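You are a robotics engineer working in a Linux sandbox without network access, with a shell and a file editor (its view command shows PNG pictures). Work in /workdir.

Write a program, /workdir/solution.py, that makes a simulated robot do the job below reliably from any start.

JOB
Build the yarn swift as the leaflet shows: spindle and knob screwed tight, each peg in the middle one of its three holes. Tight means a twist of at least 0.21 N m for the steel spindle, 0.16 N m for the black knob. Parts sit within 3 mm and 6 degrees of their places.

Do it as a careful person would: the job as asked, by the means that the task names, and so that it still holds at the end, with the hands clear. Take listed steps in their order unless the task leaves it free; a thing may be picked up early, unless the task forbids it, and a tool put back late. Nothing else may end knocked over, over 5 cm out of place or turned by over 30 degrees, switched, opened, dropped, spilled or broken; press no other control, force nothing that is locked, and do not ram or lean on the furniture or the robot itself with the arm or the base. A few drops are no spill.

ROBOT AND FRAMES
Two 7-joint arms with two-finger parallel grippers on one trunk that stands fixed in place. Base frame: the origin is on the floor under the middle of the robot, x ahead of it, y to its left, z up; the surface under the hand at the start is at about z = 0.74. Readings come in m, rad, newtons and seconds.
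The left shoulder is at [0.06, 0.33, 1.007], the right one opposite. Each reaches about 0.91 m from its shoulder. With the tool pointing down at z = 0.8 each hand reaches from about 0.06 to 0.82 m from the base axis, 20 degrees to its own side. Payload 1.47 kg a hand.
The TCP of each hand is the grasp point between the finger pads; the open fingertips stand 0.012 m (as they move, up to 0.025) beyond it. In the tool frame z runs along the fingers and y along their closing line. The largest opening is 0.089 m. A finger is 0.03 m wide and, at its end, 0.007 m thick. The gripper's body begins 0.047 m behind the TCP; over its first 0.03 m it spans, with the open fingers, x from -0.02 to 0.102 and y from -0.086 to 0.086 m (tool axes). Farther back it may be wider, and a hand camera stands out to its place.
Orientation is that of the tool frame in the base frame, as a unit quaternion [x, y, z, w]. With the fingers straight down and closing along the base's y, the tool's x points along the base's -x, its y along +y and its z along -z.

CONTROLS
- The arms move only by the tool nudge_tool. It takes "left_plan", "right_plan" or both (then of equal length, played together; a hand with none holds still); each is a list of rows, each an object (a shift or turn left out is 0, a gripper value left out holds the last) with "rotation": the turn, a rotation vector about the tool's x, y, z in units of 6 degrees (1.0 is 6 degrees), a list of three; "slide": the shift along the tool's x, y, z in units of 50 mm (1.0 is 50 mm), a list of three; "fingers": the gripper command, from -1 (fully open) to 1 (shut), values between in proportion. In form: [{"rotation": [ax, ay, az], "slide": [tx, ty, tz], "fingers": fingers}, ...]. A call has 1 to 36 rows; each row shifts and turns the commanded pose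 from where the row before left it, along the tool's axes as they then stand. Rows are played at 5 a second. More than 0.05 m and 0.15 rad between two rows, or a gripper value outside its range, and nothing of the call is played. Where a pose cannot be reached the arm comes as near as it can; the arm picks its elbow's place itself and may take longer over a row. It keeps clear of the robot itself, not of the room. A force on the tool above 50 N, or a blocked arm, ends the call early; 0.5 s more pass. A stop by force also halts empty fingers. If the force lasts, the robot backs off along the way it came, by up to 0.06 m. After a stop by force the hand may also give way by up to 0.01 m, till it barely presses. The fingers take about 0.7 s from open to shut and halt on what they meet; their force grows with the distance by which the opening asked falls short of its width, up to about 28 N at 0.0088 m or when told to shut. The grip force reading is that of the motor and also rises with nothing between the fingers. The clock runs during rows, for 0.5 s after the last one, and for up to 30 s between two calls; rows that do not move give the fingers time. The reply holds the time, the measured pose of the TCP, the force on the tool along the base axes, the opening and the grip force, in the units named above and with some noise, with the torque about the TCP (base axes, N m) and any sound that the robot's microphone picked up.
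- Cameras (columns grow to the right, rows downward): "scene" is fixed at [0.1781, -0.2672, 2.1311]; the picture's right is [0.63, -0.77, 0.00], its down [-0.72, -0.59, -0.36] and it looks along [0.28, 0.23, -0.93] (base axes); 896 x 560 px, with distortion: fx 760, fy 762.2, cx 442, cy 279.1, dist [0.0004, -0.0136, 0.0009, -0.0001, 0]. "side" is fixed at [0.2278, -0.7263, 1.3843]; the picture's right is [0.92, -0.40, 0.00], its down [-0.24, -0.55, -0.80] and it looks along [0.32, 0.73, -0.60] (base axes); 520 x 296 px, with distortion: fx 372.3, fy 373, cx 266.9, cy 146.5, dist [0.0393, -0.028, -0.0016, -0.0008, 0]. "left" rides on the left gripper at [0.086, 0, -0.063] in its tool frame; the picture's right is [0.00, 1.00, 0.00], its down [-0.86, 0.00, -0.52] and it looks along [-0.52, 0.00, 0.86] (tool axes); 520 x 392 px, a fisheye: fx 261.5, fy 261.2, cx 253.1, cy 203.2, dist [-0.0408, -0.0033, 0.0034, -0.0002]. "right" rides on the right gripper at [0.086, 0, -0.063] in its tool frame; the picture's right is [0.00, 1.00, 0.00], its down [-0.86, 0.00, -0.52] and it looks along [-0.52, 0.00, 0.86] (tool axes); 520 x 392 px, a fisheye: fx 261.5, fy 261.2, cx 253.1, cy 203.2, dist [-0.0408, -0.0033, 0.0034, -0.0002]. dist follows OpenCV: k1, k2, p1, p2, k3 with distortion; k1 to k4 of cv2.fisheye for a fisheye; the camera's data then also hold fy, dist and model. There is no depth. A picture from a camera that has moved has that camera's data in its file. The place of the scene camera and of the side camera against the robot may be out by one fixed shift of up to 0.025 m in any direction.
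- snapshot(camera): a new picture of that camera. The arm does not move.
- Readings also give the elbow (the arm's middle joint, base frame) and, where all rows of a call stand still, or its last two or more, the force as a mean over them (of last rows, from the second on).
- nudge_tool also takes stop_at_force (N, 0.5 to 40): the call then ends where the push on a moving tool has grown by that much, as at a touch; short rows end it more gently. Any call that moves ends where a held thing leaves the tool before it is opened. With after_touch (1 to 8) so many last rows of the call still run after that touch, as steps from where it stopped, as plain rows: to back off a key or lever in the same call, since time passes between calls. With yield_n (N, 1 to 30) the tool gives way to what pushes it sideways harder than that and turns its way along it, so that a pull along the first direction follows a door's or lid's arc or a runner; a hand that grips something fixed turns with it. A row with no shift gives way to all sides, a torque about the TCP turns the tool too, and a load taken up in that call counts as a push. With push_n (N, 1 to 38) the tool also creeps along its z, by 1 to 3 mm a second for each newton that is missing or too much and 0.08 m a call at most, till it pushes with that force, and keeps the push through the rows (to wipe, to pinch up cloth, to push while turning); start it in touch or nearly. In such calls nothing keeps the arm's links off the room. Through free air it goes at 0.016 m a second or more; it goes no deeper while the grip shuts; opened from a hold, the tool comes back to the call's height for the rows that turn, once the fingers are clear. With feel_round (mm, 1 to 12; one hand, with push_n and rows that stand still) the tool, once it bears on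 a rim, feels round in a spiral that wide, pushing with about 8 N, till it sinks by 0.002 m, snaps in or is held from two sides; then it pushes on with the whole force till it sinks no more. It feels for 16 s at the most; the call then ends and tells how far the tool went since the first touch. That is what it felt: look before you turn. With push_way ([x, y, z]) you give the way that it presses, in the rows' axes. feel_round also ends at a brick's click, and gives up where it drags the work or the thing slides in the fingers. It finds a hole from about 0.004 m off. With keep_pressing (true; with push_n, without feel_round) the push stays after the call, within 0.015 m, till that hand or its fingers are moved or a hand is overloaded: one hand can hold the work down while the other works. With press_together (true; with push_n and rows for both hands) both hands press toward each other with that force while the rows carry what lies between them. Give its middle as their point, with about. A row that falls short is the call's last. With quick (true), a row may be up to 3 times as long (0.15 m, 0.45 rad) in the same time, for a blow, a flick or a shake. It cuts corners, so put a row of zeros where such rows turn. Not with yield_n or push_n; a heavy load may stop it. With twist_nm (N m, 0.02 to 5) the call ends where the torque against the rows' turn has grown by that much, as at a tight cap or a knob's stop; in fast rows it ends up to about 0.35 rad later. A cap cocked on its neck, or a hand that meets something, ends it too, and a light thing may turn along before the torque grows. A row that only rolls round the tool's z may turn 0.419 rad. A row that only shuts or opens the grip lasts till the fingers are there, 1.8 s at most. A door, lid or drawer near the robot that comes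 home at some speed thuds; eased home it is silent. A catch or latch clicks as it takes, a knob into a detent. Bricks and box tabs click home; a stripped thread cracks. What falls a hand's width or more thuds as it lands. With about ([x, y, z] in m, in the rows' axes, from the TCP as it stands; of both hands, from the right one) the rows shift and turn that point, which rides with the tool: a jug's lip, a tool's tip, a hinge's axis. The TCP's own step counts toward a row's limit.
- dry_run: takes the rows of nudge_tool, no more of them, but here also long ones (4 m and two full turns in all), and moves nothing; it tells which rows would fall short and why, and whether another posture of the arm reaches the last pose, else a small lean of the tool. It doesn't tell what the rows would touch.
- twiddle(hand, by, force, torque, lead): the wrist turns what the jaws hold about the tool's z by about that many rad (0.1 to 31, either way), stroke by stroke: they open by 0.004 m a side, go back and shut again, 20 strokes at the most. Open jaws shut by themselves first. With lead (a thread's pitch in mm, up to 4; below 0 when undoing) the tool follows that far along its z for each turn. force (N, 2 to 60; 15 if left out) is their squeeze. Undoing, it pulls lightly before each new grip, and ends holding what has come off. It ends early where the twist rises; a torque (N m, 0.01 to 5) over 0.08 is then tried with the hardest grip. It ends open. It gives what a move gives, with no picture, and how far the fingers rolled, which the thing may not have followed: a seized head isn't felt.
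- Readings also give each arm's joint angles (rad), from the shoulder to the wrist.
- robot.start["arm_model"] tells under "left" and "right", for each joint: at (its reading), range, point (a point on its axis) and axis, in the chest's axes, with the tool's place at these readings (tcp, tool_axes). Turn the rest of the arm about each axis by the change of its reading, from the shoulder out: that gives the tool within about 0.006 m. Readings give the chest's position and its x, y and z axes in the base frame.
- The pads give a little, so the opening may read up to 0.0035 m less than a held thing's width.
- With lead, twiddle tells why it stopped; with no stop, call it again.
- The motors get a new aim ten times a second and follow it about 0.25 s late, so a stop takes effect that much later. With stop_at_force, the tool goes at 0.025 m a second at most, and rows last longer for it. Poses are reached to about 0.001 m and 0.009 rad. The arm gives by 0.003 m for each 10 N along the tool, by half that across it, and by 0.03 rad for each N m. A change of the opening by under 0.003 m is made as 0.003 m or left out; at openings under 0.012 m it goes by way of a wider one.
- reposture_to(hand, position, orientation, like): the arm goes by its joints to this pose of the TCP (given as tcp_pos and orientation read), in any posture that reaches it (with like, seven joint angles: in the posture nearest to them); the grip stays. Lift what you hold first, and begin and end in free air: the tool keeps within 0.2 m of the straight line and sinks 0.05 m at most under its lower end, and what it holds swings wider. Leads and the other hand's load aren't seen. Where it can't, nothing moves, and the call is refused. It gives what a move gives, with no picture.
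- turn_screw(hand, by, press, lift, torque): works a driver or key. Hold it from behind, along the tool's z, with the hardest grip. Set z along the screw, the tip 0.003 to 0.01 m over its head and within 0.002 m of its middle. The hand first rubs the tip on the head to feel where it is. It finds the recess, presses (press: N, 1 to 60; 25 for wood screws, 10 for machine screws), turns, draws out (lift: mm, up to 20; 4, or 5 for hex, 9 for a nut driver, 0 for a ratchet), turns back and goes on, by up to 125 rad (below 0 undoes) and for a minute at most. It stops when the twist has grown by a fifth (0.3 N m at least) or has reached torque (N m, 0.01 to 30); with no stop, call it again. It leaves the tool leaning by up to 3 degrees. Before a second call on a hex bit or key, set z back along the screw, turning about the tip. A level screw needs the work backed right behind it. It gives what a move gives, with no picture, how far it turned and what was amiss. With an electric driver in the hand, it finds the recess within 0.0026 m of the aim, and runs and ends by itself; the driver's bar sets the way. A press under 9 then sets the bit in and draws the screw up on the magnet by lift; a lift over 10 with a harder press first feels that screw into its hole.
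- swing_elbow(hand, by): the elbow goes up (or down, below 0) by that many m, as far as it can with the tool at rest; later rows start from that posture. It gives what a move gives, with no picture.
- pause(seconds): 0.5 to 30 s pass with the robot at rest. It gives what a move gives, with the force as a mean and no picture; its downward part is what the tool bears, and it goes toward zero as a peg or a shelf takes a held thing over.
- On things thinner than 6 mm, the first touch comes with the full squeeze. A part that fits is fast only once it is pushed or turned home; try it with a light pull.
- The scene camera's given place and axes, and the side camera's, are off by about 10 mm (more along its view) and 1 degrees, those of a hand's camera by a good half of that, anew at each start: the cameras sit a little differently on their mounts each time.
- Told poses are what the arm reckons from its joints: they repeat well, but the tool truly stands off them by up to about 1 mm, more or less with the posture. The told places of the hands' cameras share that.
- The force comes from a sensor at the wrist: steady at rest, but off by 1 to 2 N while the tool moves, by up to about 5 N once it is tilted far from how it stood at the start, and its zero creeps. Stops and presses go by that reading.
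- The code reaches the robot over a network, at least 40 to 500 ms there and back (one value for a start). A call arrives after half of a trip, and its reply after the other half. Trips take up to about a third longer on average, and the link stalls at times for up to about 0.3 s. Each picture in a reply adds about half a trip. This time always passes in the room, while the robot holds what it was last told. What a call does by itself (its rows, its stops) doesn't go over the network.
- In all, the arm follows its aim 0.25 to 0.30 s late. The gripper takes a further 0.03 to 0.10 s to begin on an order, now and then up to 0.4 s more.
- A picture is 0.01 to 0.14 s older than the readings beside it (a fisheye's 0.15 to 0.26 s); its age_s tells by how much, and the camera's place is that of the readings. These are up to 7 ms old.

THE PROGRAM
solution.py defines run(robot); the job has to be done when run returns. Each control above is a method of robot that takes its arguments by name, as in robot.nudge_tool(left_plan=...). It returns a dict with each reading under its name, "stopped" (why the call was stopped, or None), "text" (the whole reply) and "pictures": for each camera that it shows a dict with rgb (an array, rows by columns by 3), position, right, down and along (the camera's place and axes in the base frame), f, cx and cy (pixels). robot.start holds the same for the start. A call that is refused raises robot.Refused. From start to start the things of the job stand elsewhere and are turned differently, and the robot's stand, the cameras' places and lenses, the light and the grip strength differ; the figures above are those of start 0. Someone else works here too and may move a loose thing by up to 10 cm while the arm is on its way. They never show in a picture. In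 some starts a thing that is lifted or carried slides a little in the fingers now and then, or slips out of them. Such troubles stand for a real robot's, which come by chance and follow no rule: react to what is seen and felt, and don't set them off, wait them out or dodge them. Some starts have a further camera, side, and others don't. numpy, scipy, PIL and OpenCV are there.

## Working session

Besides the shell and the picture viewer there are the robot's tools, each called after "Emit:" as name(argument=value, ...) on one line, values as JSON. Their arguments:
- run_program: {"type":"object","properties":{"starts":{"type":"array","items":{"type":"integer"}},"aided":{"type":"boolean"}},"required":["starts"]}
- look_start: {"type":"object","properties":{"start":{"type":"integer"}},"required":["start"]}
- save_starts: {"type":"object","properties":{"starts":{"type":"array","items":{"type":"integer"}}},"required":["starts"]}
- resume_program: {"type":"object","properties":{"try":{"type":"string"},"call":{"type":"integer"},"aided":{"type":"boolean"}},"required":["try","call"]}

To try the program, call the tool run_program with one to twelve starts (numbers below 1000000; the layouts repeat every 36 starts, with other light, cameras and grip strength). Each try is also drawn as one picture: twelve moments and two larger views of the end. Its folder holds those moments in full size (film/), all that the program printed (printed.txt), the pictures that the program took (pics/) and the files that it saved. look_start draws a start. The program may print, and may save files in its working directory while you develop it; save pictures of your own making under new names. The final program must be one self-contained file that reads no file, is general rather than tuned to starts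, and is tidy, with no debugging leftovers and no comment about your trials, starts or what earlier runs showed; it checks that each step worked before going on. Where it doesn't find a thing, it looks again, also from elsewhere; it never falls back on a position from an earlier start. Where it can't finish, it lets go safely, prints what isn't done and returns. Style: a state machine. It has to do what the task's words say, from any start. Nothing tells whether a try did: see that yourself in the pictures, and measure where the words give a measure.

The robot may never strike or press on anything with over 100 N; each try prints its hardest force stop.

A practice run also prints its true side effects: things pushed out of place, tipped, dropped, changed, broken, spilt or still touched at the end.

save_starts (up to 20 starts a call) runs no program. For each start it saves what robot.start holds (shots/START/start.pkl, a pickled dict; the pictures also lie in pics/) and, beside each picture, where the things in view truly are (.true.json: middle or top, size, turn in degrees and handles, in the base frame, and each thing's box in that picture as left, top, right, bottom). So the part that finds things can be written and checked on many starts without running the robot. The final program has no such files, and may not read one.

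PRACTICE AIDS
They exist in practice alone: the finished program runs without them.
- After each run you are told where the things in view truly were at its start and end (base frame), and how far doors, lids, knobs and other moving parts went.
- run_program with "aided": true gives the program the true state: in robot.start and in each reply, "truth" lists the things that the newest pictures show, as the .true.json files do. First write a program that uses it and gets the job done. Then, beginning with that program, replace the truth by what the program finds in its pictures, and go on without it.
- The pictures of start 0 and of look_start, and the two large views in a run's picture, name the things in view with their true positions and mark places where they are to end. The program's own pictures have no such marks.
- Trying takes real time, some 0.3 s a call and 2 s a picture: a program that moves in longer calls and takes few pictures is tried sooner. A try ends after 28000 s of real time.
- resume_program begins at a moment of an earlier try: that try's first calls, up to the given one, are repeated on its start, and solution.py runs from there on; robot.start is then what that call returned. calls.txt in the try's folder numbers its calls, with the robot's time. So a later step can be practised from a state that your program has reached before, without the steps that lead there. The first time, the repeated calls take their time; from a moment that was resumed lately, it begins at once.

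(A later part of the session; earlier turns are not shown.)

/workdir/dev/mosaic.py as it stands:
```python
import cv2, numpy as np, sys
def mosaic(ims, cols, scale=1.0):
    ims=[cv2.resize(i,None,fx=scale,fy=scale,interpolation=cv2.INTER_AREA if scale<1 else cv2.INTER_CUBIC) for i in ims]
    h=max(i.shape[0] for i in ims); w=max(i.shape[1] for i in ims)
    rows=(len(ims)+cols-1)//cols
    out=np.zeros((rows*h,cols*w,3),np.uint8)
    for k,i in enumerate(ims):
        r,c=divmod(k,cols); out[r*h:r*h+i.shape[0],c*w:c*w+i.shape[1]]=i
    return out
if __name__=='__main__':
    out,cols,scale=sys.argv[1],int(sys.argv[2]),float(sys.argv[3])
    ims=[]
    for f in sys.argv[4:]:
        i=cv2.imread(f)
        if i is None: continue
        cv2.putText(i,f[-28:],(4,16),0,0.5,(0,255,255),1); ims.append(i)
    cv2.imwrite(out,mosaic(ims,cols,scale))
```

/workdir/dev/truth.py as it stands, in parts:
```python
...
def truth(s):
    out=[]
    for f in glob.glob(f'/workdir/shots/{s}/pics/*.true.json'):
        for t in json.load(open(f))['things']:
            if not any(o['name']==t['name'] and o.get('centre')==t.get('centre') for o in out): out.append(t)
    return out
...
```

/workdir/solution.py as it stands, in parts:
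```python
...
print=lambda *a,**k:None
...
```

```bash
cd /workdir && cat src/c_arms.py && cat dev/lib.py && cat solution.py
```

```text
# ---------------------------------------------------------------------------------------------
# The arms
# ---------------------------------------------------------------------------------------------

ROW_SHIFT, ROW_TURN, ROW_ROLL = 0.05, 0.14, 0.41
STILL = {"slide": [0.0, 0.0, 0.0]}


class Mishap(Exception):
    """A step did not go as planned."""


def attitude_of(tool):
    """The tool's heading, and the rotation vector that swings it away from pointing straight down."""
    swing = unit(np.cross(-UP, tool[:3, 2])) * np.arccos(np.clip(-tool[2, 2], -1, 1))
    return bearing(-(turn(*-swing) @ tool)[:3, 0]), swing


class Arm:
    """One arm's kinematics. Its twist is the last joint's share of the tool's heading."""

    def __init__(self, start, hand):
        model = start["arm_model"][hand]
        chest = pose(np.array(start["chest axes"]).T, start["chest position"])
        self.side = SIDE[hand]
        self.zero, self.limits = np.array(model["at"]), np.array(model["range"])
        self.pivots = apply(chest, model["point"])
        self.axes = unit(np.array(model["axis"]) @ chest[:3, :3].T)
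        self.home = chest @ pose(np.array(model["tool_axes"]).T, model["tcp"])

    def azimuth(self, place):
        return bearing(place - self.pivots[0])

    def twist(self, tool):
        return wrap(attitude_of(tool)[0] - self.azimuth(tool[:3, 3]) - np.pi)

    def upright(self, place, twist=0.0):
        """The pose at this place that points straight down."""
        return moved(pointing_down(self.azimuth(place) + np.pi + twist), place)

    def strain(self, tool):
        """A cost for how awkward the pose is."""
        twist, tilt = abs(self.twist(tool)), np.pi - lean(tool)
        wrist = norm((apply(tool, [0, 0, -0.25]) - self.pivots[0])[:2])
        if twist > 155 * DEG or tilt > 95 * DEG:
            return np.inf
        return (twist / (100 * DEG)) ** 4 + (tilt / (45 * DEG)) ** 2 + 2 * wrist + 40 * max(wrist - 0.66, 0)

    def forward(self, angles):
        """The tool's pose, and each joint's pivot and axis."""
        chain, pivots, axes = np.eye(4), [], []
        for pivot, axis, angle in zip(self.pivots, self.axes, angles - self.zero):
            pivots.append(apply(chain, pivot))
            axes.append(chain[:3, :3] @ axis)
            step = turn(*axis * angle)
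            step[:3, 3] = pivot - step[:3, :3] @ pivot
            chain = chain @ step
        return chain @ self.home, np.array(pivots), np.array(axes)

    def solve(self, goal):
        """Joint angles with the elbow up that reach the pose with room to spare, or None."""
        angles = np.array([-self.side * self.azimuth(goal[:3, 3]), 0.3, 0, 1.6, 0, 1.2, self.side * self.twist(goal)])
        low, high = self.limits[:, 0] + [0.1, 0.1, 0.1, 0.4, 0.1, 0.1, 0.2], self.limits[:, 1] - 0.2
        for _ in range(30):
            tool, pivots, axes = self.forward(angles)
            error = np.r_[(goal - tool)[:3, 3], 0.3 * cv2.Rodrigues(goal[:3, :3] @ tool[:3, :3].T)[0].ravel()]
            if norm(error) < 1 * MM:
                return angles
            slopes = np.vstack([np.cross(axes, tool[:3, 3] - pivots).T, 0.3 * axes.T])
            step = slopes.T @ np.linalg.solve(slopes @ slopes.T + 4e-4 * np.eye(6), error)
            angles = np.clip(angles + step * min(1, 0.4 / np.abs(step).max()), low, high)
        return None

    def reaches(self, *poses):
        return all(np.isfinite(self.strain(tool)) and self.solve(tool) is not None for tool in poses)


def straight(start, goal, step):
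    """Poses on the straight way to the goal, a row apart."""
    way, rotation = (goal - start)[:3, 3], rotation_between(start, goal)
    count = int(max(norm(way) / step, norm(rotation) / ROW_TURN)) + 1
    return [moved(start @ turn(*rotation * k / count), way * k / count) for k in range(1, count + 1)]


def arc(start, centre, angle, step=ROW_TURN):
    """Poses that turn about the upright line through centre, a row apart."""
    count = int(abs(angle) / step) + 1
    return [turned_about(start, centre, angle * k / count) for k in range(1, count + 1)]


def fingers_row(opening):
    return {"fingers": float(np.clip(1 - 2 * opening / WIDEST, -1, 1))}


class Rig:
    """The robot's controls in terms of poses, and its latest readings."""

    def __init__(self, robot):
        self.robot, self.readings = robot, robot.start
        self.arms = {hand: Arm(robot.start, hand) for hand in HANDS}
        self.mounts = {hand: told_mount(robot.start["pictures"][hand], self.pose(hand)) for hand in HANDS}

    def pose(self, hand):
        return pose(Rotation.from_quat(self.readings[f"{hand}_orientation"]).as_matrix(), self.readings[f"{hand}_tcp_pos"])

    def opening(self, hand):
        return self.readings[f"{hand}_gripper_width"]

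    def force(self, hand):
        return np.array(self.readings[f"{hand}_contact_force"])

    def torque(self, hand, centre):
        """The torque on the tool about the upright line through centre."""
        return self.readings[f"{hand}_moment"][2] + np.cross(self.pose(hand)[:3, 3] - centre, self.force(hand))[2]

    def twist(self, hand):
        return SIDE[hand] * self.readings[f"{hand}_joint angles"][6]

    def gripper(self, hand):
        return Body("gripper", gripper(self.opening(hand)), self.pose(hand))

    def call(self, control, **arguments):
        """Runs a control. True if it stopped at the force or torque that was asked for."""
        try:
            self.readings = getattr(self.robot, control)(**arguments)
        except self.robot.Refused as refusal:
            raise Mishap(f"{control} was refused: {refusal}") from refusal
        stopped = self.readings["stopped"]
        if stopped and "asked" not in stopped:
            raise Mishap(stopped)
        return bool(stopped)

    def play(self, hand, rows, **options):
        return any(self.call("nudge_tool", **{f"{hand}_plan": rows[first:first + 36]}, **options)
                   for first in range(0, len(rows), 36))

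    def rows(self, hand, path):
        return [{"slide": ((inverse(a) @ b)[:3, 3] / ROW_SHIFT).tolist(),
                 "rotation": (rotation_between(a, b) / (6 * DEG)).tolist()}
                for a, b in zip([self.pose(hand)] + path, path)]

    def move(self, hand, goal, step=0.03, rest=0, **options):
        """Goes straight to the goal and rests there for so many rows."""
        return self.play(hand, self.rows(hand, straight(self.pose(hand), goal, step)) + [STILL] * rest, **options)

    def is_at(self, hand, goal, distance, angle):
        now = self.pose(hand)
        return norm((goal - now)[:3, 3]) < distance and norm(rotation_between(now, goal)) < angle

    def move_exactly(self, hand, goal):
        for _ in range(3):
            self.move(hand, goal, 0.02, rest=2)
            if self.is_at(hand, goal, 0.45 * MM, 0.4 * DEG):
                break

    def reposture(self, hand, goal):
        angles = self.arms[hand].solve(goal)
        if angles is None:
            raise Mishap(f"the {hand} arm cannot reach its goal")
        self.call("reposture_to", hand=hand, position=goal[:3, 3].tolist(), like=angles.tolist(),
                  orientation=Rotation.from_matrix(goal[:3, :3]).as_quat().tolist())

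    def set_fingers(self, hand, opening):
        self.play(hand, [fingers_row(opening)])

    def roll_rows(self, angle):
        count = int(abs(angle) / ROW_ROLL) + 1
        return [{"rotation": [0.0, 0.0, float(angle / count / (6 * DEG))]}] * count

    def look(self, hand):
        """A view from a hand that has come to rest."""
        picture = self.robot.snapshot(camera=hand)["pictures"][hand]
        return View(picture, hand, self.mounts[hand], [self.gripper(each) for each in HANDS])
import sys,pickle,glob,time,types; sys.path.insert(0,'/workdir/dev')
from mosaic import mosaic
_src=''.join(open(f).read() for f in sorted(glob.glob('/workdir/src/[a-z]_*.py')))
open('/workdir/tmp/built.py','w').write(_src); sys.path.insert(0,'/workdir/tmp')
from built import *
np.set_printoptions(precision=3,suppress=True,linewidth=170)
def tool(r,h): return pose(Rotation.from_quat(r[h+'_orientation']).as_matrix(),r[h+'_tcp_pos'])
def mkview(e,mounts=None):
    return View(e[2],e[1],told_mount(e[2],tool(e[3],e[1])) if mounts is None else mounts[e[1]],[Body('gripper',gripper(e[3][h+'_gripper_width']),tool(e[3],h)) for h in HANDS])
NAMES={'wooden spacer':'spacer','brass bearing ring':'ring','steel spindle':'spindle','black knob':'knob','peg block':'block','wooden peg':'peg'}
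def truths(L):
    out=[]
    for e in L:
        for t in e[4] or []:
            if 'centre' in t and not any(o[0]==NAMES.get(t['name'],t['name']) and norm(o[1]-t['centre'])<0.01 for o in out): out.append((NAMES.get(t['name'],t['name']),np.array(t['centre']),t['yaw'],t['tilt']))
    return out
def drawfit(view,bodies,s=1.5,others=None,gamma=0.8):
    im=cv2.resize(np.uint8(255*(view.rgb[...,::-1]/255)**gamma),None,fx=s,fy=s,interpolation=cv2.INTER_CUBIC)
    for b in bodies:
        t=trace(view,b,[o for o in (others if others is not None else bodies) if o is not b],3)
        if not t: continue
        px=view.pixels(apply(b.pose,t.points)); m=t.misses(b.pose)
        for p,f,d in zip(px,t.found,m):
            cv2.circle(im,tuple(int(v) for v in ((p+.5)*s-.5)*16),14,(0,255,0) if f and abs(d)<1 else (0,255,255) if f and abs(d)<1.8 else (0,0,255),-1,cv2.LINE_AA,4)
    return im
START={'arm_model': {'left': {'at': [-0.6648, 0.13823, -0.06248, 1.7921, 0.00942, 1.21143, 2.41117], 'range': [[-3.05433, 3.05433], [-2.02458, 2.05949], [-3.05433, 3.05433], [-0.05236, 3.15905], [-3.05433, 3.05433], [-1.65806, 3.10669], [-3.05433, 3.05433]], 'point': [[0.06, 0.33, 0.0], [0.06, 0.33, 0.0], [0.0918, 0.3549, 0.2902], [0.1306, 0.3895, 0.283], [0.3903, 0.6209, 0.2352], [0.3903, 0.6209, 0.2352], [0.447, 0.6716, 0.1382]], 'axis': [[0.0, 0.0, -1.0], [-0.6168, 0.7871, 0.0], [-0.1084, -0.085, -0.9905], [-0.6643, 0.7474, 0.0086], [-0.6977, -0.6242, 0.3515], [-0.6668, 0.7452, -0.0002], [-0.0002, 0.0, 1.0]], 'slides': [False, False, False, False, False, False, False], 'tcp': [0.447, 0.6716, -0.0116], 'tool_axes': [[-1.0, 0.0005, -0.0002], [0.0005, 1.0, 0.0], [0.0002, 0.0, -1.0]]}, 'right': {'at': [1.48161, -0.42883, -0.87633, 2.03313, -0.33057, 1.40115, -2.43194], 'range': [[-3.05433, 3.05433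], [-2.02458, 2.05949], [-3.05433, 3.05433], [-0.05236, 3.15905], [-3.05433, 3.05433], [-1.65806, 3.10669], [-3.05433, 3.05433]], 'point': [[0.06, -0.33, 0.0], [0.06, -0.33, 0.0], [0.0491, -0.4514, 0.2665], [0.092, -0.4245, 0.2804], [0.3739, -0.2156, 0.2954], [0.3739, -0.2156, 0.2954], [0.4317, -0.166, 0.1985]], 'axis': [[0.0, 0.0, 1.0], [-0.996, 0.0891, 0.0], [-0.0371, -0.4142, 0.9094], [-0.5752, 0.7531, 0.3195], [0.7479, 0.6423, -0.1675], [-0.6516, 0.7586, -0.0005], [0.0015, 0.0006, -1.0]], 'slides': [False, False, False, False, False, False, False], 'tcp': [0.4319, -0.1659, 0.0487], 'tool_axes': [[-1.0, 0.0001, -0.0015], [0.0001, 1.0, 0.0006], [0.0015, 0.0006, -1.0]]}}, 'chest axes': [[1.0, 0.0004, 0.0], [-0.0004, 1.0, 0.0], [0.0, 0.0, 1.0]], 'chest position': [0.0001, -0.0001, 1.007]}
import numpy as np
from scipy.spatial.transform import Rotation as Rot
def skew(a): return np.array([[0,-a[2],a[1]],[a[2],0,-a[0]],[-a[1],a[0],0.]])
class Arm:
    def __init__(s,start,h):
        m=start['arm_model'][h]; C=np.array(start['chest axes']).T; c=np.array(start['chest position'])
        s.q0=np.array(m['at']); s.lim=np.array(m['range'])
        s.pt=np.array(m['point'])@C.T+c; s.ax=np.array(m['axis'])@C.T; s.ax/=np.linalg.norm(s.ax,axis=1)[:,None]
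        s.p0=C@m['tcp']+c; s.R0=Rot.from_matrix(C@np.array(m['tool_axes']).T).as_matrix()
        s.K=[skew(a) for a in s.ax]; s.K2=[k@k for k in s.K]
    def fk(s,q):
        R=np.eye(3); t=np.zeros(3); P=np.empty((7,3)); A=np.empty((7,3))
        for i in range(7):
            P[i]=R@s.pt[i]+t; A[i]=R@s.ax[i]; d=q[i]-s.q0[i]
            R=R@(np.eye(3)+np.sin(d)*s.K[i]+(1-np.cos(d))*s.K2[i]); t=P[i]-R@s.pt[i]
        return R@s.p0+t,R@s.R0,P,A
    def ik(s,p,R,q,it=60):
        q=np.array(q,float)
        for _ in range(it):
            pc,Rc,P,A=s.fk(q); e=np.r_[p-pc,0.3*Rot.from_matrix(R@Rc.T).as_rotvec()]
            if np.linalg.norm(e)<2e-4: return q
            J=np.vstack([np.cross(A,pc-P).T,0.3*A.T])
            dq=J.T@np.linalg.solve(J@J.T+4e-4*np.eye(6),e); dq*=min(1,0.4/np.abs(dq).max())
            q=np.clip(q+dq,s.lim[:,0]+0.05,s.lim[:,1]-0.05)
import time, pickle, numpy as np
from scipy.spatial.transform import Rotation as Rot
def Rdown(yaw, pitch=0.0):
    """tool down; camera looks along heading yaw (deg); pitch tips the fingers towards the heading"""
    return Rot.from_euler('z',yaw,degrees=True).as_matrix()@Rot.from_euler('y',-pitch,degrees=True).as_matrix()@np.diag([-1.,1,-1])
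class X:
    def __init__(s,robot):
        s.r=robot; s.last=robot.start; s.log=[]; s.truth=robot.start.get('truth')
    def pose(s,h):
        return np.array(s.last[h+'_tcp_pos']),Rot.from_quat(s.last[h+'_orientation']).as_matrix()
    def call(s,name,show=False,**k):
        t=time.time(); r=getattr(s.r,name)(**k)
        if 'left_tcp_pos' in r: s.last=r
        print(name,'real %.2f'%(time.time()-t),'t',r.get('time_s'),'pics',list(r.get('pictures',{})),'stopped',r.get('stopped'))
        if show: print(r['text'])
        return r
    def rows(s,h,p1,R1,step=0.04,rstep=0.12,fingers=None):
        p0,R0=s.pose(h); p1=np.array(p1,float)
        rv=Rot.from_matrix(R0.T@R1).as_rotvec()
        n=max(1,int(np.ceil(max(np.linalg.norm(p1-p0)/step,np.linalg.norm(rv)/rstep))))
        out=[]
        for i in range(n):
            R=R0@Rot.from_rotvec(rv*i/n).as_matrix()
            row={'rotation':list(map(float,rv/n/np.radians(6))),'slide':list(map(float,R.T@(p1-p0)/n/0.05))}
            if fingers is not None: row['fingers']=fingers
            out.append(row)
        return out
    def go(s,h,p1,R1=None,step=0.04,fingers=None,show=False,**k):
        if R1 is None: R1=s.pose(h)[1]
        rows=s.rows(h,p1,R1,step,fingers=fingers)
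        while rows:
            r=s.call('nudge_tool',show,**{h+'_plan':rows[:36]},**k); rows=rows[36:]
            if r['stopped']: break
        p,R=s.pose(h); print('   err mm',((p-p1)*1000).round(1),'deg',np.degrees(Rot.from_matrix(R@R1.T).as_rotvec()).round(2),'F',r[h+'_contact_force'],'M',r[h+'_moment'],'w',r[h+'_gripper_width'],'q',r[h+'_joint angles'])
        return r
    def snap(s,c,tag=''):
        r=s.call('snapshot',camera=c); s.log.append((tag,c,{k:v for k,v in r.items()})); return r
    def save(s): pickle.dump(s.log,open('log.pkl','wb'))
    def things(s,name):
        return [t for t in s.truth if t['name']==name]
    def solve(s,h,p,R):
        if not hasattr(s,'arms'): s.arms={k:Arm(s.r.start if 'arm_model' in s.r.start else START,k) for k in ('left','right')}
        a=s.arms[h]; cur=np.array(s.last[h+'_joint angles']); sg=1 if h=='right' else -1
        az=np.arctan2(p[1]+0.33*sg,p[0]-0.06)*sg; best=None
        for q7 in (-2.5,-1,1,2.5):
            q=a.ik(np.array(p,float),R,[az,0.3,0,1.6,0,1.2,q7])
            if q is not None:
                c=abs(q[2])+abs(q[4])+0.1*abs(q[6]-cur[6])
                if best is None or c<best[0]: best=(c,q)
        return None if best is None else best[1]
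    def jump(s,h,p,R):
        q=s.solve(h,p,R)
        if q is None: print('NO IK',p); return False
        try: r=s.call('reposture_to',hand=h,position=list(map(float,p)),orientation=Rot.from_matrix(R).as_quat().tolist(),like=q.tolist())
        except s.r.Refused as e: print('refused',e); return False
        print('   q',r[h+'_joint angles'],q.round(2))
        return True
    def still(s,h,n=2,f=None,**k):
        return s.call('nudge_tool',**{h+'_plan':[{'slide':[0,0,0]} if f is None else {'fingers':f}]*n},**k)
    def shot(s,h,tag):
        r=s.call('pause',seconds=0.5); p=s.call('snapshot',camera=h)
        s.log.append((tag,h,dict(p['pictures'][h]),{k:v for k,v in r.items() if k not in('pictures',)},p.get('truth')))
def tipz(w): return 0.012+np.sqrt(.055**2-(.035465-(.0888-w)/2)**2)-.042039
def fcmd(w): return float(np.clip(1-2*w/0.0888,-1,1))
def frame(z,x):
    z=np.array(z,float);z/=np.linalg.norm(z);x=np.array(x,float);x-=z*(x@z);x/=np.linalg.norm(x);return np.c_[x,np.cross(z,x),z]
def rep(x,h,tag=''):
    r=x.last; print('  >>',tag,'p',r[h+'_tcp_pos'],'F',r[h+'_contact_force'],r.get(h+'_mean force'),'M',r[h+'_moment'],'w',r[h+'_gripper_width'],'g',r[h+'_grip_force'],'stop',r['stopped'])
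    ex=[l for l in r['text'].split('\n') if not l.startswith(('left_','right_','chest','time_s')) and 'joints allow' not in l]
    if ex: print('     ',ex)
def tr(x,*names):
    r=x.call('snapshot',camera='scene')
    for t in r['truth']:
        if t['name'] in names: print('  TRUTH',t['name'],t['centre'],t['yaw'],t['tilt'],{k:v for k,v in t.items() if k not in('name','centre','yaw','tilt','size','box')})
def U(deg): return np.array([np.cos(np.radians(deg)),np.sin(np.radians(deg)),0])
Z=np.array([0,0,1.])
def roll(x,h,rad,n,hold=0,**k):
    return x.call('nudge_tool',**{h+'_plan':[{'rotation':[0,0,float(rad/n/np.radians(6))]}]*n+[{'slide':[0,0,0]}]*hold},**k)
def turn(x,h,c,rad,n,hold=0,**k):
    p,R=x.pose(h); ax=R.T@(-Z)
    return x.call('nudge_tool',about=list(map(float,R.T@(c-p))),**{h+'_plan':[{'rotation':list(map(float,ax*rad/n/np.radians(6)))}]*n+[{'slide':[0,0,0]}]*hold},**k)

def pick(x,h,p,R,w,up=0.96):
    p=np.array(p,float)
    x.go(h,np.r_[x.pose(h)[0][:2],up]); x.jump(h,np.r_[p[:2],up],R); x.go(h,p+0.03*Z,R,fingers=fcmd(w+0.018)); x.still(h); x.shot(h,'pre')
    x.go(h,p,R,step=0.004,stop_at_force=4); x.still(h,1,1.0); rep(x,h,'grip'); x.go(h,p+0.03*Z,R,step=0.01); x.shot(h,'held'); x.go(h,np.r_[p[:2],up],R,step=0.03); rep(x,h,'lifted')
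def put(x,h,p,R,w,above,force=4,release=True,up=0.96):
    p=np.array(p,float)
    x.go(h,np.r_[p[:2],up],R,step=0.03); x.go(h,p+above*Z,R,step=0.02); x.still(h); x.go(h,p+above*Z,R); x.shot(h,'over'); rep(x,h,'over')
    x.go(h,p-0.004*Z,R,step=0.003,stop_at_force=force); rep(x,h,'down, left mm %.1f'%((x.pose(h)[0][2]-p[2])*1000))
    if release: x.still(h,1,fcmd(w+0.012)); x.go(h,x.pose(h)[0]+0.07*Z,R,step=0.02); x.shot(h,'after')
print=lambda *a,**k:None
def lookpose(c,head,tilt):
    R=Rdown(head,-tilt); return np.array(c)-R@[0.086,0,-0.063],R
def run(robot):
    x=X(robot); x.call=lambda name,show=False,_c=x.call,**k:_c(name,show,**k)
    try:
        for h,sg in (('left',1),('right',-1)): x.jump(h,[0.40,0.42*sg,1.06],Rdown(180))
        for h,sg in (('right',-1),('left',1)):
            for c,head,tilt in (((0.68,0.30,1.11),180,22),((0.55,0.14,1.07),-90,15),((0.55,0.06,1.07),90,15),((0.50,0.22,1.05),25,10)):
                p,R=lookpose(np.array(c)*[1,sg,1],head*sg,tilt)
                if x.jump(h,p,R): x.shot(h,'survey')
            T=[t for e in x.log for t in e[4] if 'centre' in t]
            for n in (('wooden spacer','black knob','brass bearing ring') if h=='right' else ('steel spindle','peg block')):
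                t=[t for t in T if t['name']==n]
                if not t: continue
                g=np.array(t[0]['centre']); az=np.degrees(np.arctan2(g[1]-0.33*sg,g[0]-0.06))
                if g[0]>0.72: p,R=lookpose(np.r_[g[:2],0.99]-0.08*U(az),az+20*sg,-5)
                else: p,R=lookpose(np.r_[g[:2],0.99]+0.03*U(az),az+180,10)
                x.go(h,np.r_[x.pose(h)[0][:2],1.0])
                if x.jump(h,p,R): x.shot(h,n)
            x.go(h,np.r_[x.pose(h)[0][:2],1.0]); x.jump(h,[0.40,0.42*sg,1.06],Rdown(180))
        x.shot('scene','scene')
    finally:
        pickle.dump({k:v for k,v in robot.start.items() if k!='pictures'},open('start.pkl','wb')); x.save()
```

```bash
cd /workdir && cat dev/t3.py dev/t2.py dev/layouts.py dev/mosaic.py && cat dev/expA.py dev/expB.py dev/expC.py && ls runs runs/013*
```

```text
from lib import *
C=pickle.load(open('/workdir/tmp/cal014.pkl','rb')); KK={}; ims=[]
for d in sorted(glob.glob('/workdir/runs/014_*'))[:12]:
    L=pickle.load(open(d+'/log.pkl','rb')); T=truths(L); t0=time.time(); M,bars=C[d]
    V=[mkview(e,M) for e in L if e[0]=='survey']; s=d[-7:]
    K=[part(k,p) for k,p in bars]
    b=search_block(V,K); K+=[b]+[part('peg',b.pose@shift(*q)) for q in PEG_SOCKETS]
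    K.append(search_leaflet(V,K))
    for kind in ('spacer','ring','ring','knob'): K.append(search(kind,ATTITUDES[kind][:1],V,K,most=1))
    K.append(search_spindle_at(b,V,K))
    if None in K: print(d,'missing',K.index(None)); continue
    KK[d]=[(b.kind,b.pose) for b in K]
    s+=' '+' '.join('%s %.2f'%(b.kind[:4],judge(b,V,K).share) for b in K if b.kind!='peg')
    s+=' | shifted arm %.2f'%fit(K[0].at(K[0].pose@shift(0.025)),V,K[1:],LYING).share
    s+=' | false sp %.2f'%max(fit(part('spindle',g),V,K,LYING).share for g in candidates('spindle',ATTITUDES['spindle'][0],V,K,WHOLE_TABLE,TABLE,5))
    e=[e for e in L if e[0]=='steel spindle'][0]; s+=' close %.2f'%fit(K[-1],[mkview(e,M)],K,LYING).share
    P=search_clutter(V,K); P=P[(P[:,0]>0.25)&(P[:,0]<0.8)&(P[:,1]>-0.35)]
    print(s,'clutter y>',P[:,1].min().round(2) if len(P) else None,'%.1f'%(time.time()-t0))
pickle.dump(KK,open('/workdir/tmp/known014.pkl','wb'))
from lib import *
import built
built.FINGERS=len(sys.argv)>1
out={}
for d in sorted(glob.glob('/workdir/runs/014_*'))[:12]:
    L=pickle.load(open(d+'/log.pkl','rb')); T=truths(L); t0=time.time()
    told={e[1]:told_mount(e[2],tool(e[3],e[1])) for e in L if e[0]=='survey'}
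    V=[mkview(e,told) for e in L if e[0]=='survey']; s=d[-7:]
    bars=[]
    for k in ('beech arm','walnut arm','beech foot','walnut foot'): bars.append(part(k,candidates(k,np.eye(4),V,bars,WHOLE_TABLE,TABLE,1)[0]))
    M=calibrate(V,bars,told)
    for b in bars:
        t=[t for t in T if t[0]==b.kind][0]; m=judge(b,V,bars)
        s+=' | %s %.2f'%(((b.place[:2]-t[1][:2])*1000).round(1),m.share)
    print(s,[np.r_[(inverse(told[h])@M[h])[:3,3]*1000,np.degrees(rotation_between(told[h],M[h]))].round(1) for h in HANDS])
    out[d]=(M,[(b.kind,b.pose) for b in bars])
pickle.dump(out,open('/workdir/tmp/cal014.pkl','wb'))
import sys; sys.path.insert(0,'/workdir/dev')
from truth import *; from mosaic import mosaic; import cv2
col={'beech foot':(90,170,230),'beech arm':(90,170,230),'walnut foot':(40,60,130),'walnut arm':(40,60,130),'wooden spacer':(40,60,200),'brass bearing ring':(0,220,255),'black knob':(0,0,0),'steel spindle':(255,255,255),'wooden peg':(0,120,0),'peg block':(120,200,160),'leaflet':(220,220,220)}
S=300
def P(x,y): return (int((0.7-y)*S),int((1.1-x)*S))
ims=[]
for s in range(36):
    im=np.full((int(0.9*S),int(1.25*S),3),140,np.uint8)
    for sg in (1,-1): cv2.circle(im,P(.06,.33*sg),int(.68*S),(170,150,150),1)
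    for t in truth(s):
        if 'centre' not in t: continue
        c=t['centre']; a=np.radians(t['yaw']); L,W=t['size'][:2]
        if t['name']=='steel spindle' and t['tilt']>45: L,W=0.02,0.108
        u=np.array([np.cos(a),np.sin(a)]); v=np.array([-u[1],u[0]])
        pts=np.array([P(*(np.array(c[:2])+u*L/2*i+v*W/2*j)) for i,j in((1,1),(1,-1),(-1,-1),(-1,1))])
        if t['name']=='peg block': cv2.polylines(im,[pts],True,col[t['name']],2)
        else: cv2.fillPoly(im,[pts],col.get(t['name'],(200,100,200)))
    cv2.putText(im,str(s),(4,16),0,0.6,(0,255,255),2); cv2.drawMarker(im,P(.5,0),(0,0,255),0,8); cv2.rectangle(im,(0,0),im.shape[1::-1],(0,0,0),1); ims.append(im)
cv2.imwrite('/workdir/tmp/m.png',mosaic(ims,5))
import cv2, numpy as np, sys
def mosaic(ims, cols, scale=1.0):
    ims=[cv2.resize(i,None,fx=scale,fy=scale,interpolation=cv2.INTER_AREA if scale<1 else cv2.INTER_CUBIC) for i in ims]
    h=max(i.shape[0] for i in ims); w=max(i.shape[1] for i in ims)
    rows=(len(ims)+cols-1)//cols
    out=np.zeros((rows*h,cols*w,3),np.uint8)
    for k,i in enumerate(ims):
        r,c=divmod(k,cols); out[r*h:r*h+i.shape[0],c*w:c*w+i.shape[1]]=i
    return out
if __name__=='__main__':
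    out,cols,scale=sys.argv[1],int(sys.argv[2]),float(sys.argv[3])
    ims=[]
    for f in sys.argv[4:]:
        i=cv2.imread(f)
        if i is None: continue
        cv2.putText(i,f[-28:],(4,16),0,0.5,(0,255,255),1); ims.append(i)
    cv2.imwrite(out,mosaic(ims,cols,scale))
def tipz(w): return 0.012+np.sqrt(.055**2-(.035465-(.0888-w)/2)**2)-.042039
def fcmd(w): return float(np.clip(1-2*w/0.0888,-1,1))
def frame(z,x):
    z=np.array(z,float);z/=np.linalg.norm(z);x=np.array(x,float);x-=z*(x@z);x/=np.linalg.norm(x);return np.c_[x,np.cross(z,x),z]
def rep(x,h,tag=''):
    r=x.last; print('  >>',tag,'p',r[h+'_tcp_pos'],'F',r[h+'_contact_force'],r.get(h+'_mean force'),'M',r[h+'_moment'],'w',r[h+'_gripper_width'],'g',r[h+'_grip_force'],'stop',r['stopped'])
    ex=[l for l in r['text'].split('\n') if not l.startswith(('left_','right_','chest','time_s')) and 'joints allow' not in l]
    if ex: print('     ',ex)
def tr(x,*names):
    r=x.call('snapshot',camera='scene')
    for t in r['truth']:
        if t['name'] in names: print('  TRUTH',t['name'],t['centre'],t['yaw'],t['tilt'],{k:v for k,v in t.items() if k not in('name','centre','yaw','tilt','size','box')})
def U(deg): return np.array([np.cos(np.radians(deg)),np.sin(np.radians(deg)),0])
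Z=np.array([0,0,1.])
def roll(x,h,rad,n,hold=0,**k):
    return x.call('nudge_tool',**{h+'_plan':[{'rotation':[0,0,float(rad/n/np.radians(6))]}]*n+[{'slide':[0,0,0]}]*hold},**k)
def turn(x,h,c,rad,n,hold=0,**k):
    p,R=x.pose(h); ax=R.T@(-Z)
    return x.call('nudge_tool',about=list(map(float,R.T@(c-p))),**{h+'_plan':[{'rotation':list(map(float,ax*rad/n/np.radians(6)))}]*n+[{'slide':[0,0,0]}]*hold},**k)

def pick(x,h,p,R,w,up=0.96):
    p=np.array(p,float)
    x.go(h,np.r_[x.pose(h)[0][:2],up]); x.jump(h,np.r_[p[:2],up],R); x.go(h,p+0.03*Z,R,fingers=fcmd(w+0.018)); x.still(h); x.shot(h,'pre')
    x.go(h,p,R,step=0.004,stop_at_force=4); x.still(h,1,1.0); rep(x,h,'grip'); x.go(h,p+0.03*Z,R,step=0.01); x.shot(h,'held'); x.go(h,np.r_[p[:2],up],R,step=0.03); rep(x,h,'lifted')
def put(x,h,p,R,w,above,force=4,release=True,up=0.96):
    p=np.array(p,float)
    x.go(h,np.r_[p[:2],up],R,step=0.03); x.go(h,p+above*Z,R,step=0.02); x.still(h); x.go(h,p+above*Z,R); x.shot(h,'over'); rep(x,h,'over')
    x.go(h,p-0.004*Z,R,step=0.003,stop_at_force=force); rep(x,h,'down, left mm %.1f'%((x.pose(h)[0][2]-p[2])*1000))
    if release: x.still(h,1,fcmd(w+0.012)); x.go(h,x.pose(h)[0]+0.07*Z,R,step=0.02); x.shot(h,'after')
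def seeholes(x,h,z,tag):
    x.shot(h,tag); c=Cam(x.log[-1][2],CORR[h]); H=holes(c.rgb); return c.hit(H[:,:2],z)
def run(robot):
    x=X(robot); h='left'; C=np.array([0.6066,0.0224,0]); pin=0.068
    try:
        g=C+0.11*U(134); R=Rdown(220)
        x.go(h,[0.45,0.05,0.96]); x.go(h,np.r_[g[:2],0.96],R)
        q=C-0.13*U(134); Rr=Rdown(134)
        x.jump('right',np.r_[q[:2],0.96],Rr); x.go('right',np.r_[q[:2],0.816+0.0246],Rr,step=0.01,fingers=fcmd(0.05)); x.still('right'); x.go('right',np.r_[q[:2],0.816+0.0246],Rr); x.still('right',1,1.0); rep(x,'right','RESULT hold')
        x.go(h,np.r_[g[:2],0.834+pin+0.03],R)
        P=seeholes(x,h,0.834,'h'); k=np.linalg.norm(P[:,:2]-g[:2],axis=1).argmin(); g=P[k]; print('RESULT hole',g); p=g+Z*pin
        x.go(h,p+0.005*Z,R,step=0.01); x.still(h); x.go(h,p+0.002*Z,R); x.still(h); rep(x,h,'RESULT over'); x.shot(h,'over')
        for k in range(14):
            r=x.call('nudge_tool',left_plan=[{'slide':[0,0,0.002/0.05]}]+[{'slide':[0,0,0]}]*3); rep(x,h,'RESULT depth %.1f'%((p[2]-x.pose(h)[0][2])*1000)); print('RESULT other',r['right_contact_force'])
            if k%2==0: x.shot(h,'d%d'%k); tr(x,'beech arm','wooden peg')
            if r['left_contact_force'][2]>18: break
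        x.still(h,1,fcmd(0.06)); x.shot(h,'open'); x.go(h,x.pose(h)[0]+0.1*Z,R,step=0.02); x.shot(h,'after'); tr(x,'wooden peg','beech arm','beech foot')
    finally:
        x.save()
def lookpose(c,head,tilt):
    R=Rdown(head,-tilt); return np.array(c)-R@[0.086,0,-0.063],R
def run(robot):
    x=X(robot); x.call=lambda name,show=False,_c=x.call,**k:_c(name,show,**k)
    try:
        for h,sg in (('left',1),('right',-1)): x.jump(h,[0.40,0.42*sg,1.06],Rdown(180))
        for h,sg in (('right',-1),('left',1)):
            for c,head,tilt in (((0.68,0.30,1.11),180,22),((0.55,0.14,1.07),-90,15),((0.55,0.06,1.07),90,15),((0.50,0.22,1.05),25,10)):
                p,R=lookpose(np.array(c)*[1,sg,1],head*sg,tilt)
                if x.jump(h,p,R): x.shot(h,'survey')
            T=[t for e in x.log for t in e[4] if 'centre' in t]
            for n in (('wooden spacer','black knob','brass bearing ring') if h=='right' else ('steel spindle','peg block')):
                t=[t for t in T if t['name']==n]
                if not t: continue
                g=np.array(t[0]['centre']); az=np.degrees(np.arctan2(g[1]-0.33*sg,g[0]-0.06))
                if g[0]>0.72: p,R=lookpose(np.r_[g[:2],0.99]-0.08*U(az),az+20*sg,-5)
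                else: p,R=lookpose(np.r_[g[:2],0.99]+0.03*U(az),az+180,10)
                x.go(h,np.r_[x.pose(h)[0][:2],1.0])
                if x.jump(h,p,R): x.shot(h,n)
            x.go(h,np.r_[x.pose(h)[0][:2],1.0]); x.jump(h,[0.40,0.42*sg,1.06],Rdown(180))
        x.shot('scene','scene')
    finally:
        pickle.dump({k:v for k,v in robot.start.items() if k!='pictures'},open('start.pkl','wb')); x.save()
runs:
003_start3
004_start3
005_start3
006_start3
007_start3
008_start3
009_start3
010_start3
011_start3
012_start3
013_start3
014_start0
014_start11
014_start12
014_start2
014_start20
014_start22
014_start25
014_start31
014_start33
014_start34
014_start7
014_start8

runs/013_start3:
calls.txt
film
film.png
log.pkl
pics
printed.txt
solution.py
```

View /workdir/start0/pics/000_scene.png

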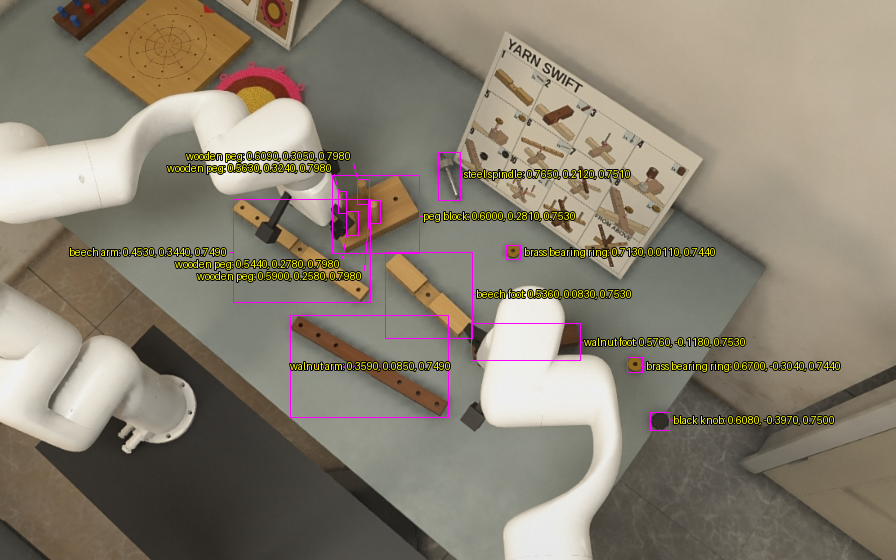

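View /workdir/start0/pics/000_side.png

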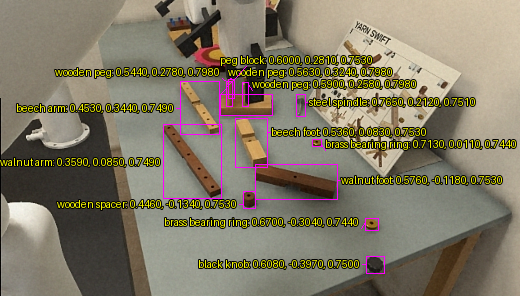

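```bash
cd /workdir/dev && cat truth.py && python3 layouts.py && python3 -c "
import sys; sys.path.insert(0,'/workdir/dev')
from truth import *
for t in truth(0): print(t)
"; cat ../runs/013_start3/printed.txt | head -60; cat ../runs/013_start3/calls.txt | tail -5
```

```text
import json,glob,pickle,numpy as np
def truth(s):
    out=[]
    for f in glob.glob(f'/workdir/shots/{s}/pics/*.true.json'):
        for t in json.load(open(f))['things']:
            if not any(o['name']==t['name'] and o.get('centre')==t.get('centre') for o in out): out.append(t)
    return out
def start(s): return pickle.load(open(f'/workdir/shots/{s}/start.pkl','rb'))
{'name': 'beech foot', 'centre': [0.536, 0.083, 0.753], 'size': [0.2, 0.038, 0.026], 'yaw': 84.0, 'tilt': 0, 'foot_top_z': [0.74, 0.766], 'box': [235, 118, 267, 167]}
{'name': 'walnut foot', 'centre': [0.576, -0.118, 0.753], 'size': [0.2, 0.038, 0.026], 'yaw': -43.0, 'tilt': 0, 'foot_top_z': [0.74, 0.766], 'box': [255, 164, 337, 199]}
{'name': 'beech arm', 'centre': [0.453, 0.344, 0.749], 'size': [0.33, 0.028, 0.018], 'yaw': 92.0, 'tilt': 0, 'foot_top_z': [0.74, 0.758], 'box': [180, 81, 219, 134]}
{'name': 'walnut arm', 'centre': [0.359, 0.085, 0.749], 'size': [0.33, 0.028, 0.018], 'yaw': -82.0, 'tilt': 0, 'foot_top_z': [0.74, 0.758], 'box': [163, 124, 221, 198]}
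{'name': 'wooden spacer', 'centre': [0.446, -0.134, 0.753], 'size': [0.028, 0.028, 0.026], 'yaw': 60.0, 'tilt': 0, 'foot_top_z': [0.74, 0.766], 'box': [243, 191, 255, 208]}
{'name': 'brass bearing ring', 'centre': [0.67, -0.304, 0.744], 'size': [0.027, 0.027, 0.008], 'yaw': -159.0, 'tilt': 0, 'foot_top_z': [0.74, 0.748], 'box': [365, 218, 378, 230]}
{'name': 'brass bearing ring', 'centre': [0.713, 0.011, 0.744], 'size': [0.027, 0.027, 0.008], 'yaw': -55.0, 'tilt': 0, 'foot_top_z': [0.74, 0.748], 'box': [312, 139, 321, 146]}
{'name': 'wooden peg', 'centre': [0.563, 0.324, 0.798], 'size': [0.017, 0.017, 0.094], 'yaw': 67.0, 'tilt': 0, 'foot_top_z': [0.751, 0.845], 'box': [228, 79, 234, 98]}
{'name': 'wooden peg', 'centre': [0.544, 0.278, 0.798], 'size': [0.017, 0.017, 0.094], 'yaw': 67.0, 'tilt': 0, 'foot_top_z': [0.751, 0.845], 'box': [226, 81, 232, 106]}
{'name': 'wooden peg', 'centre': [0.609, 0.305, 0.798], 'size': [0.017, 0.017, 0.094], 'yaw': 67.0, 'tilt': 0, 'foot_top_z': [0.751, 0.845]}
{'name': 'wooden peg', 'centre': [0.59, 0.258, 0.798], 'size': [0.017, 0.017, 0.094], 'yaw': 67.0, 'tilt': 0, 'foot_top_z': [0.751, 0.845], 'box': [242, 82, 248, 106]}
{'name': 'steel spindle', 'centre': [0.765, 0.212, 0.751], 'size': [0.03, 0.03, 0.108], 'yaw': -73.0, 'tilt': 98, 'foot_top_z': [0.727, 0.776], 'box': [296, 94, 305, 116]}
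{'name': 'black knob', 'centre': [0.608, -0.397, 0.75], 'size': [0.03, 0.029, 0.02], 'yaw': 164.0, 'tilt': 0, 'foot_top_z': [0.74, 0.76], 'box': [366, 256, 384, 273]}
{'name': 'peg block', 'centre': [0.6, 0.281, 0.753], 'size': [0.095, 0.165, 0.026], 'yaw': -113.0, 'tilt': 0, 'foot_top_z': [0.74, 0.766], 'box': [220, 94, 272, 115]}
nudge_tool real 2.31 t 555.2 pics [] stopped None
   err mm [ 0.1 -1.3 -0.4] deg [-0.25  0.07 -0.11] F [0.0, 0.0, 0.2] M [0.0, -0.01, -0.03] w 0.0136 q [0.401, 0.044, 0.225, 2.014, -0.007, 1.08, 0.974]
nudge_tool real 2.38 t 557.2 pics [] stopped None
   err mm [-0.2  0.3  0.1] deg [0.   0.   0.13] F [0.1, -0.1, 0.3] M [0.01, 0.0, -0.03] w 0.0136 q [0.326, 0.183, 0.134, 1.838, -0.026, 1.122, 1.169]
reposture_to real 3.32 t 559.8 pics [] stopped None
   q [0.412, 0.941, -0.072, 0.654, 0.058, 1.548, 1.175] [ 0.39  0.93 -0.02  0.67  0.02  1.54  1.18]
nudge_tool real 3.24 t 562.8 pics [] stopped None
   err mm [-0.2  0.3  0.1] deg [-0.11  0.04 -0.16] F [0.2, -0.1, 0.3] M [0.03, 0.04, 0.0] w 0.0496 q [0.398, 0.92, -0.019, 1.031, 0.016, 1.192, 1.185]
nudge_tool real 1.06 t 563.8 pics [] stopped None
nudge_tool real 0.89 t 564.6 pics [] stopped None
   err mm [ 0.1 -0.7  0.2] deg [0.   0.   0.46] F [0.1, -0.1, 0.2] M [0.0, 0.02, 0.0] w 0.0496 q [0.396, 0.918, -0.017, 1.035, 0.014, 1.19, 1.176]
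nudge_tool real 2.79 t 565.8 pics [] stopped None
  >> RESULT hold p [0.6972, -0.0715, 0.8405] F [0.5, 0.1, 0.5] [0.6, 0.19, 0.64] M [0.03, 0.05, -0.04] w 0.028 g 27.9 stop None
nudge_tool real 2.97 t 566.6 pics [] stopped None
   err mm [-0.1 -0.3  0.9] deg [ 0.    0.   -0.01] F [0.7, 0.1, -0.2] M [-0.02, 0.07, -0.04] w 0.0136 q [0.328, 0.206, 0.134, 1.887, -0.031, 1.049, 1.175]
pause real 2.92 t 567.6 pics [] stopped None
snapshot real 0.77 t None pics ['left'] stopped None
RESULT hole [0.52889306 0.10011879 0.834     ]
nudge_tool real 4.77 t 569.2 pics [] stopped None
   err mm [ 0.5 -0.3  0.4] deg [ 0.    0.   -0.01] F [0.3, 0.0, 0.2] M [0.0, 0.03, -0.04] w 0.0136 q [0.332, 0.236, 0.134, 1.925, -0.037, 0.983, 1.182]
nudge_tool real 2.55 t 570.2 pics [] stopped None
nudge_tool real 2.24 t 571.0 pics [] stopped None
   err mm [ 0.5 -0.3  0.1] deg [0.   0.   0.13] F [0.2, 0.1, 0.1] M [-0.01, 0.03, -0.03] w 0.0136 q [0.332, 0.239, 0.134, 1.93, -0.038, 0.974, 1.182]
nudge_tool real 2.47 t 572.0 pics [] stopped None
  >> RESULT over p [0.5293, 0.0998, 0.9041] F [0.4, 0.1, 0.0] [0.3, 0.09, 0.18] M [-0.01, 0.05, -0.04] w 0.0136 g 27.7 stop None
pause real 2.57 t 573.1 pics [] stopped None
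snapshot real 0.65 t None pics ['left'] stopped None
nudge_tool real 3.83 t 574.5 pics [] stopped None
  >> RESULT depth 0.4 p [0.529, 0.1001, 0.9016] F [0.2, 0.0, 0.4] [0.33, 0.06, 0.31] M [0.0, 0.02, -0.03] w 0.0136 g 27.6 stop None
RESULT other [0.6, 0.2, 0.1]
pause real 2.52 t 575.6 pics [] stopped None
snapshot real 0.62 t None pics ['left'] stopped None
snapshot real 0.99 t None pics ['scene'] stopped None
  TRUTH beech arm [0.606, 0.022, 0.825] -46.0 0 {'foot_top_z': [0.816, 0.834]}
  TRUTH wooden peg [0.529, 0.1, 0.881] 85.0 0 {'foot_top_z': [0.834, 0.928]}
  TRUTH wooden peg [0.633, 0.191, 0.798] 104.0 0 {'foot_top_z': [0.751, 0.845]}
  TRUTH wooden peg [0.67, 0.251, 0.798] 104.0 0 {'foot_top_z': [0.751, 0.845]}
  TRUTH wooden peg [0.681, 0.202, 0.798] 104.0 0 {'foot_top_z': [0.751, 0.845]}
nudge_tool real 4.35 t 577.2 pics [] stopped None
  >> RESULT depth 1.9 p [0.5294, 0.1001, 0.9001] F [1.3, 0.6, 1.4] [1.06, 0.5, 1.31] M [0.03, -0.02, -0.03] w 0.0136 g 28.1 stop None
RESULT other [0.5, 0.6, 0.6]
nudge_tool real 4.76 t 578.6 pics [] stopped None
  >> RESULT depth 3.5 p [0.529, 0.1003, 0.8985] F [1.1, 0.7, 2.7] [1.38, 0.62, 2.46] M [0.03, -0.01, -0.03] w 0.0136 g 27.9 stop None
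RESULT other [0.1, 0.8, 1.1]
pause real 3.39 t 579.6 pics [] stopped None
snapshot real 0.70 t None pics ['left'] stopped None
snapshot real 1.06 t None pics ['scene'] stopped None
  TRUTH beech arm [0.606, 0.022, 0.825] -46.0 0 {'foot_top_z': [0.816, 0.834]}
  TRUTH wooden peg [0.529, 0.1, 0.878] 85.0 0 {'foot_top_z': [0.831, 0.925]}
  TRUTH wooden peg [0.633, 0.191, 0.798] 104.0 0 {'foot_top_z': [0.751, 0.845]}
  TRUTH wooden peg [0.67, 0.251, 0.798] 104.0 0 {'foot_top_z': [0.751, 0.845]}
  TRUTH wooden peg [0.681, 0.202, 0.798] 104.0 0 {'foot_top_z': [0.751, 0.845]}
nudge_tool real 4.72 t 581.2 pics [] stopped None
  >> RESULT depth 5.5 p [0.529, 0.1004, 0.8965] F [0.9, 0.5, 3.1] [0.86, 0.53, 3.1] M [0.03, 0.0, -0.03] w 0.0136 g 28.3 stop None
RESULT other [0.0, 0.7, 1.4]
nudge_tool real 4.27 t 582.6 pics [] stopped None
  >> RESULT depth 7.1 p [0.5294, 0.1005, 0.8949] F [0.5, 0.9, 4.1] [0.4, 0.87, 4.05] M [0.03, 0.03, -0.04] w 0.0136 g 28.1 stop None
RESULT other [0.1, 0.5, 1.8]
pause real 3.52 t 583.7 pics [] stopped None
snapshot real 0.73 t None pics ['left'] stopped None
388 604.7 s snapshot
389 606.4 s nudge_tool
390 607.4 s pause
391 607.5 s snapshot
392 607.5 s snapshot
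```

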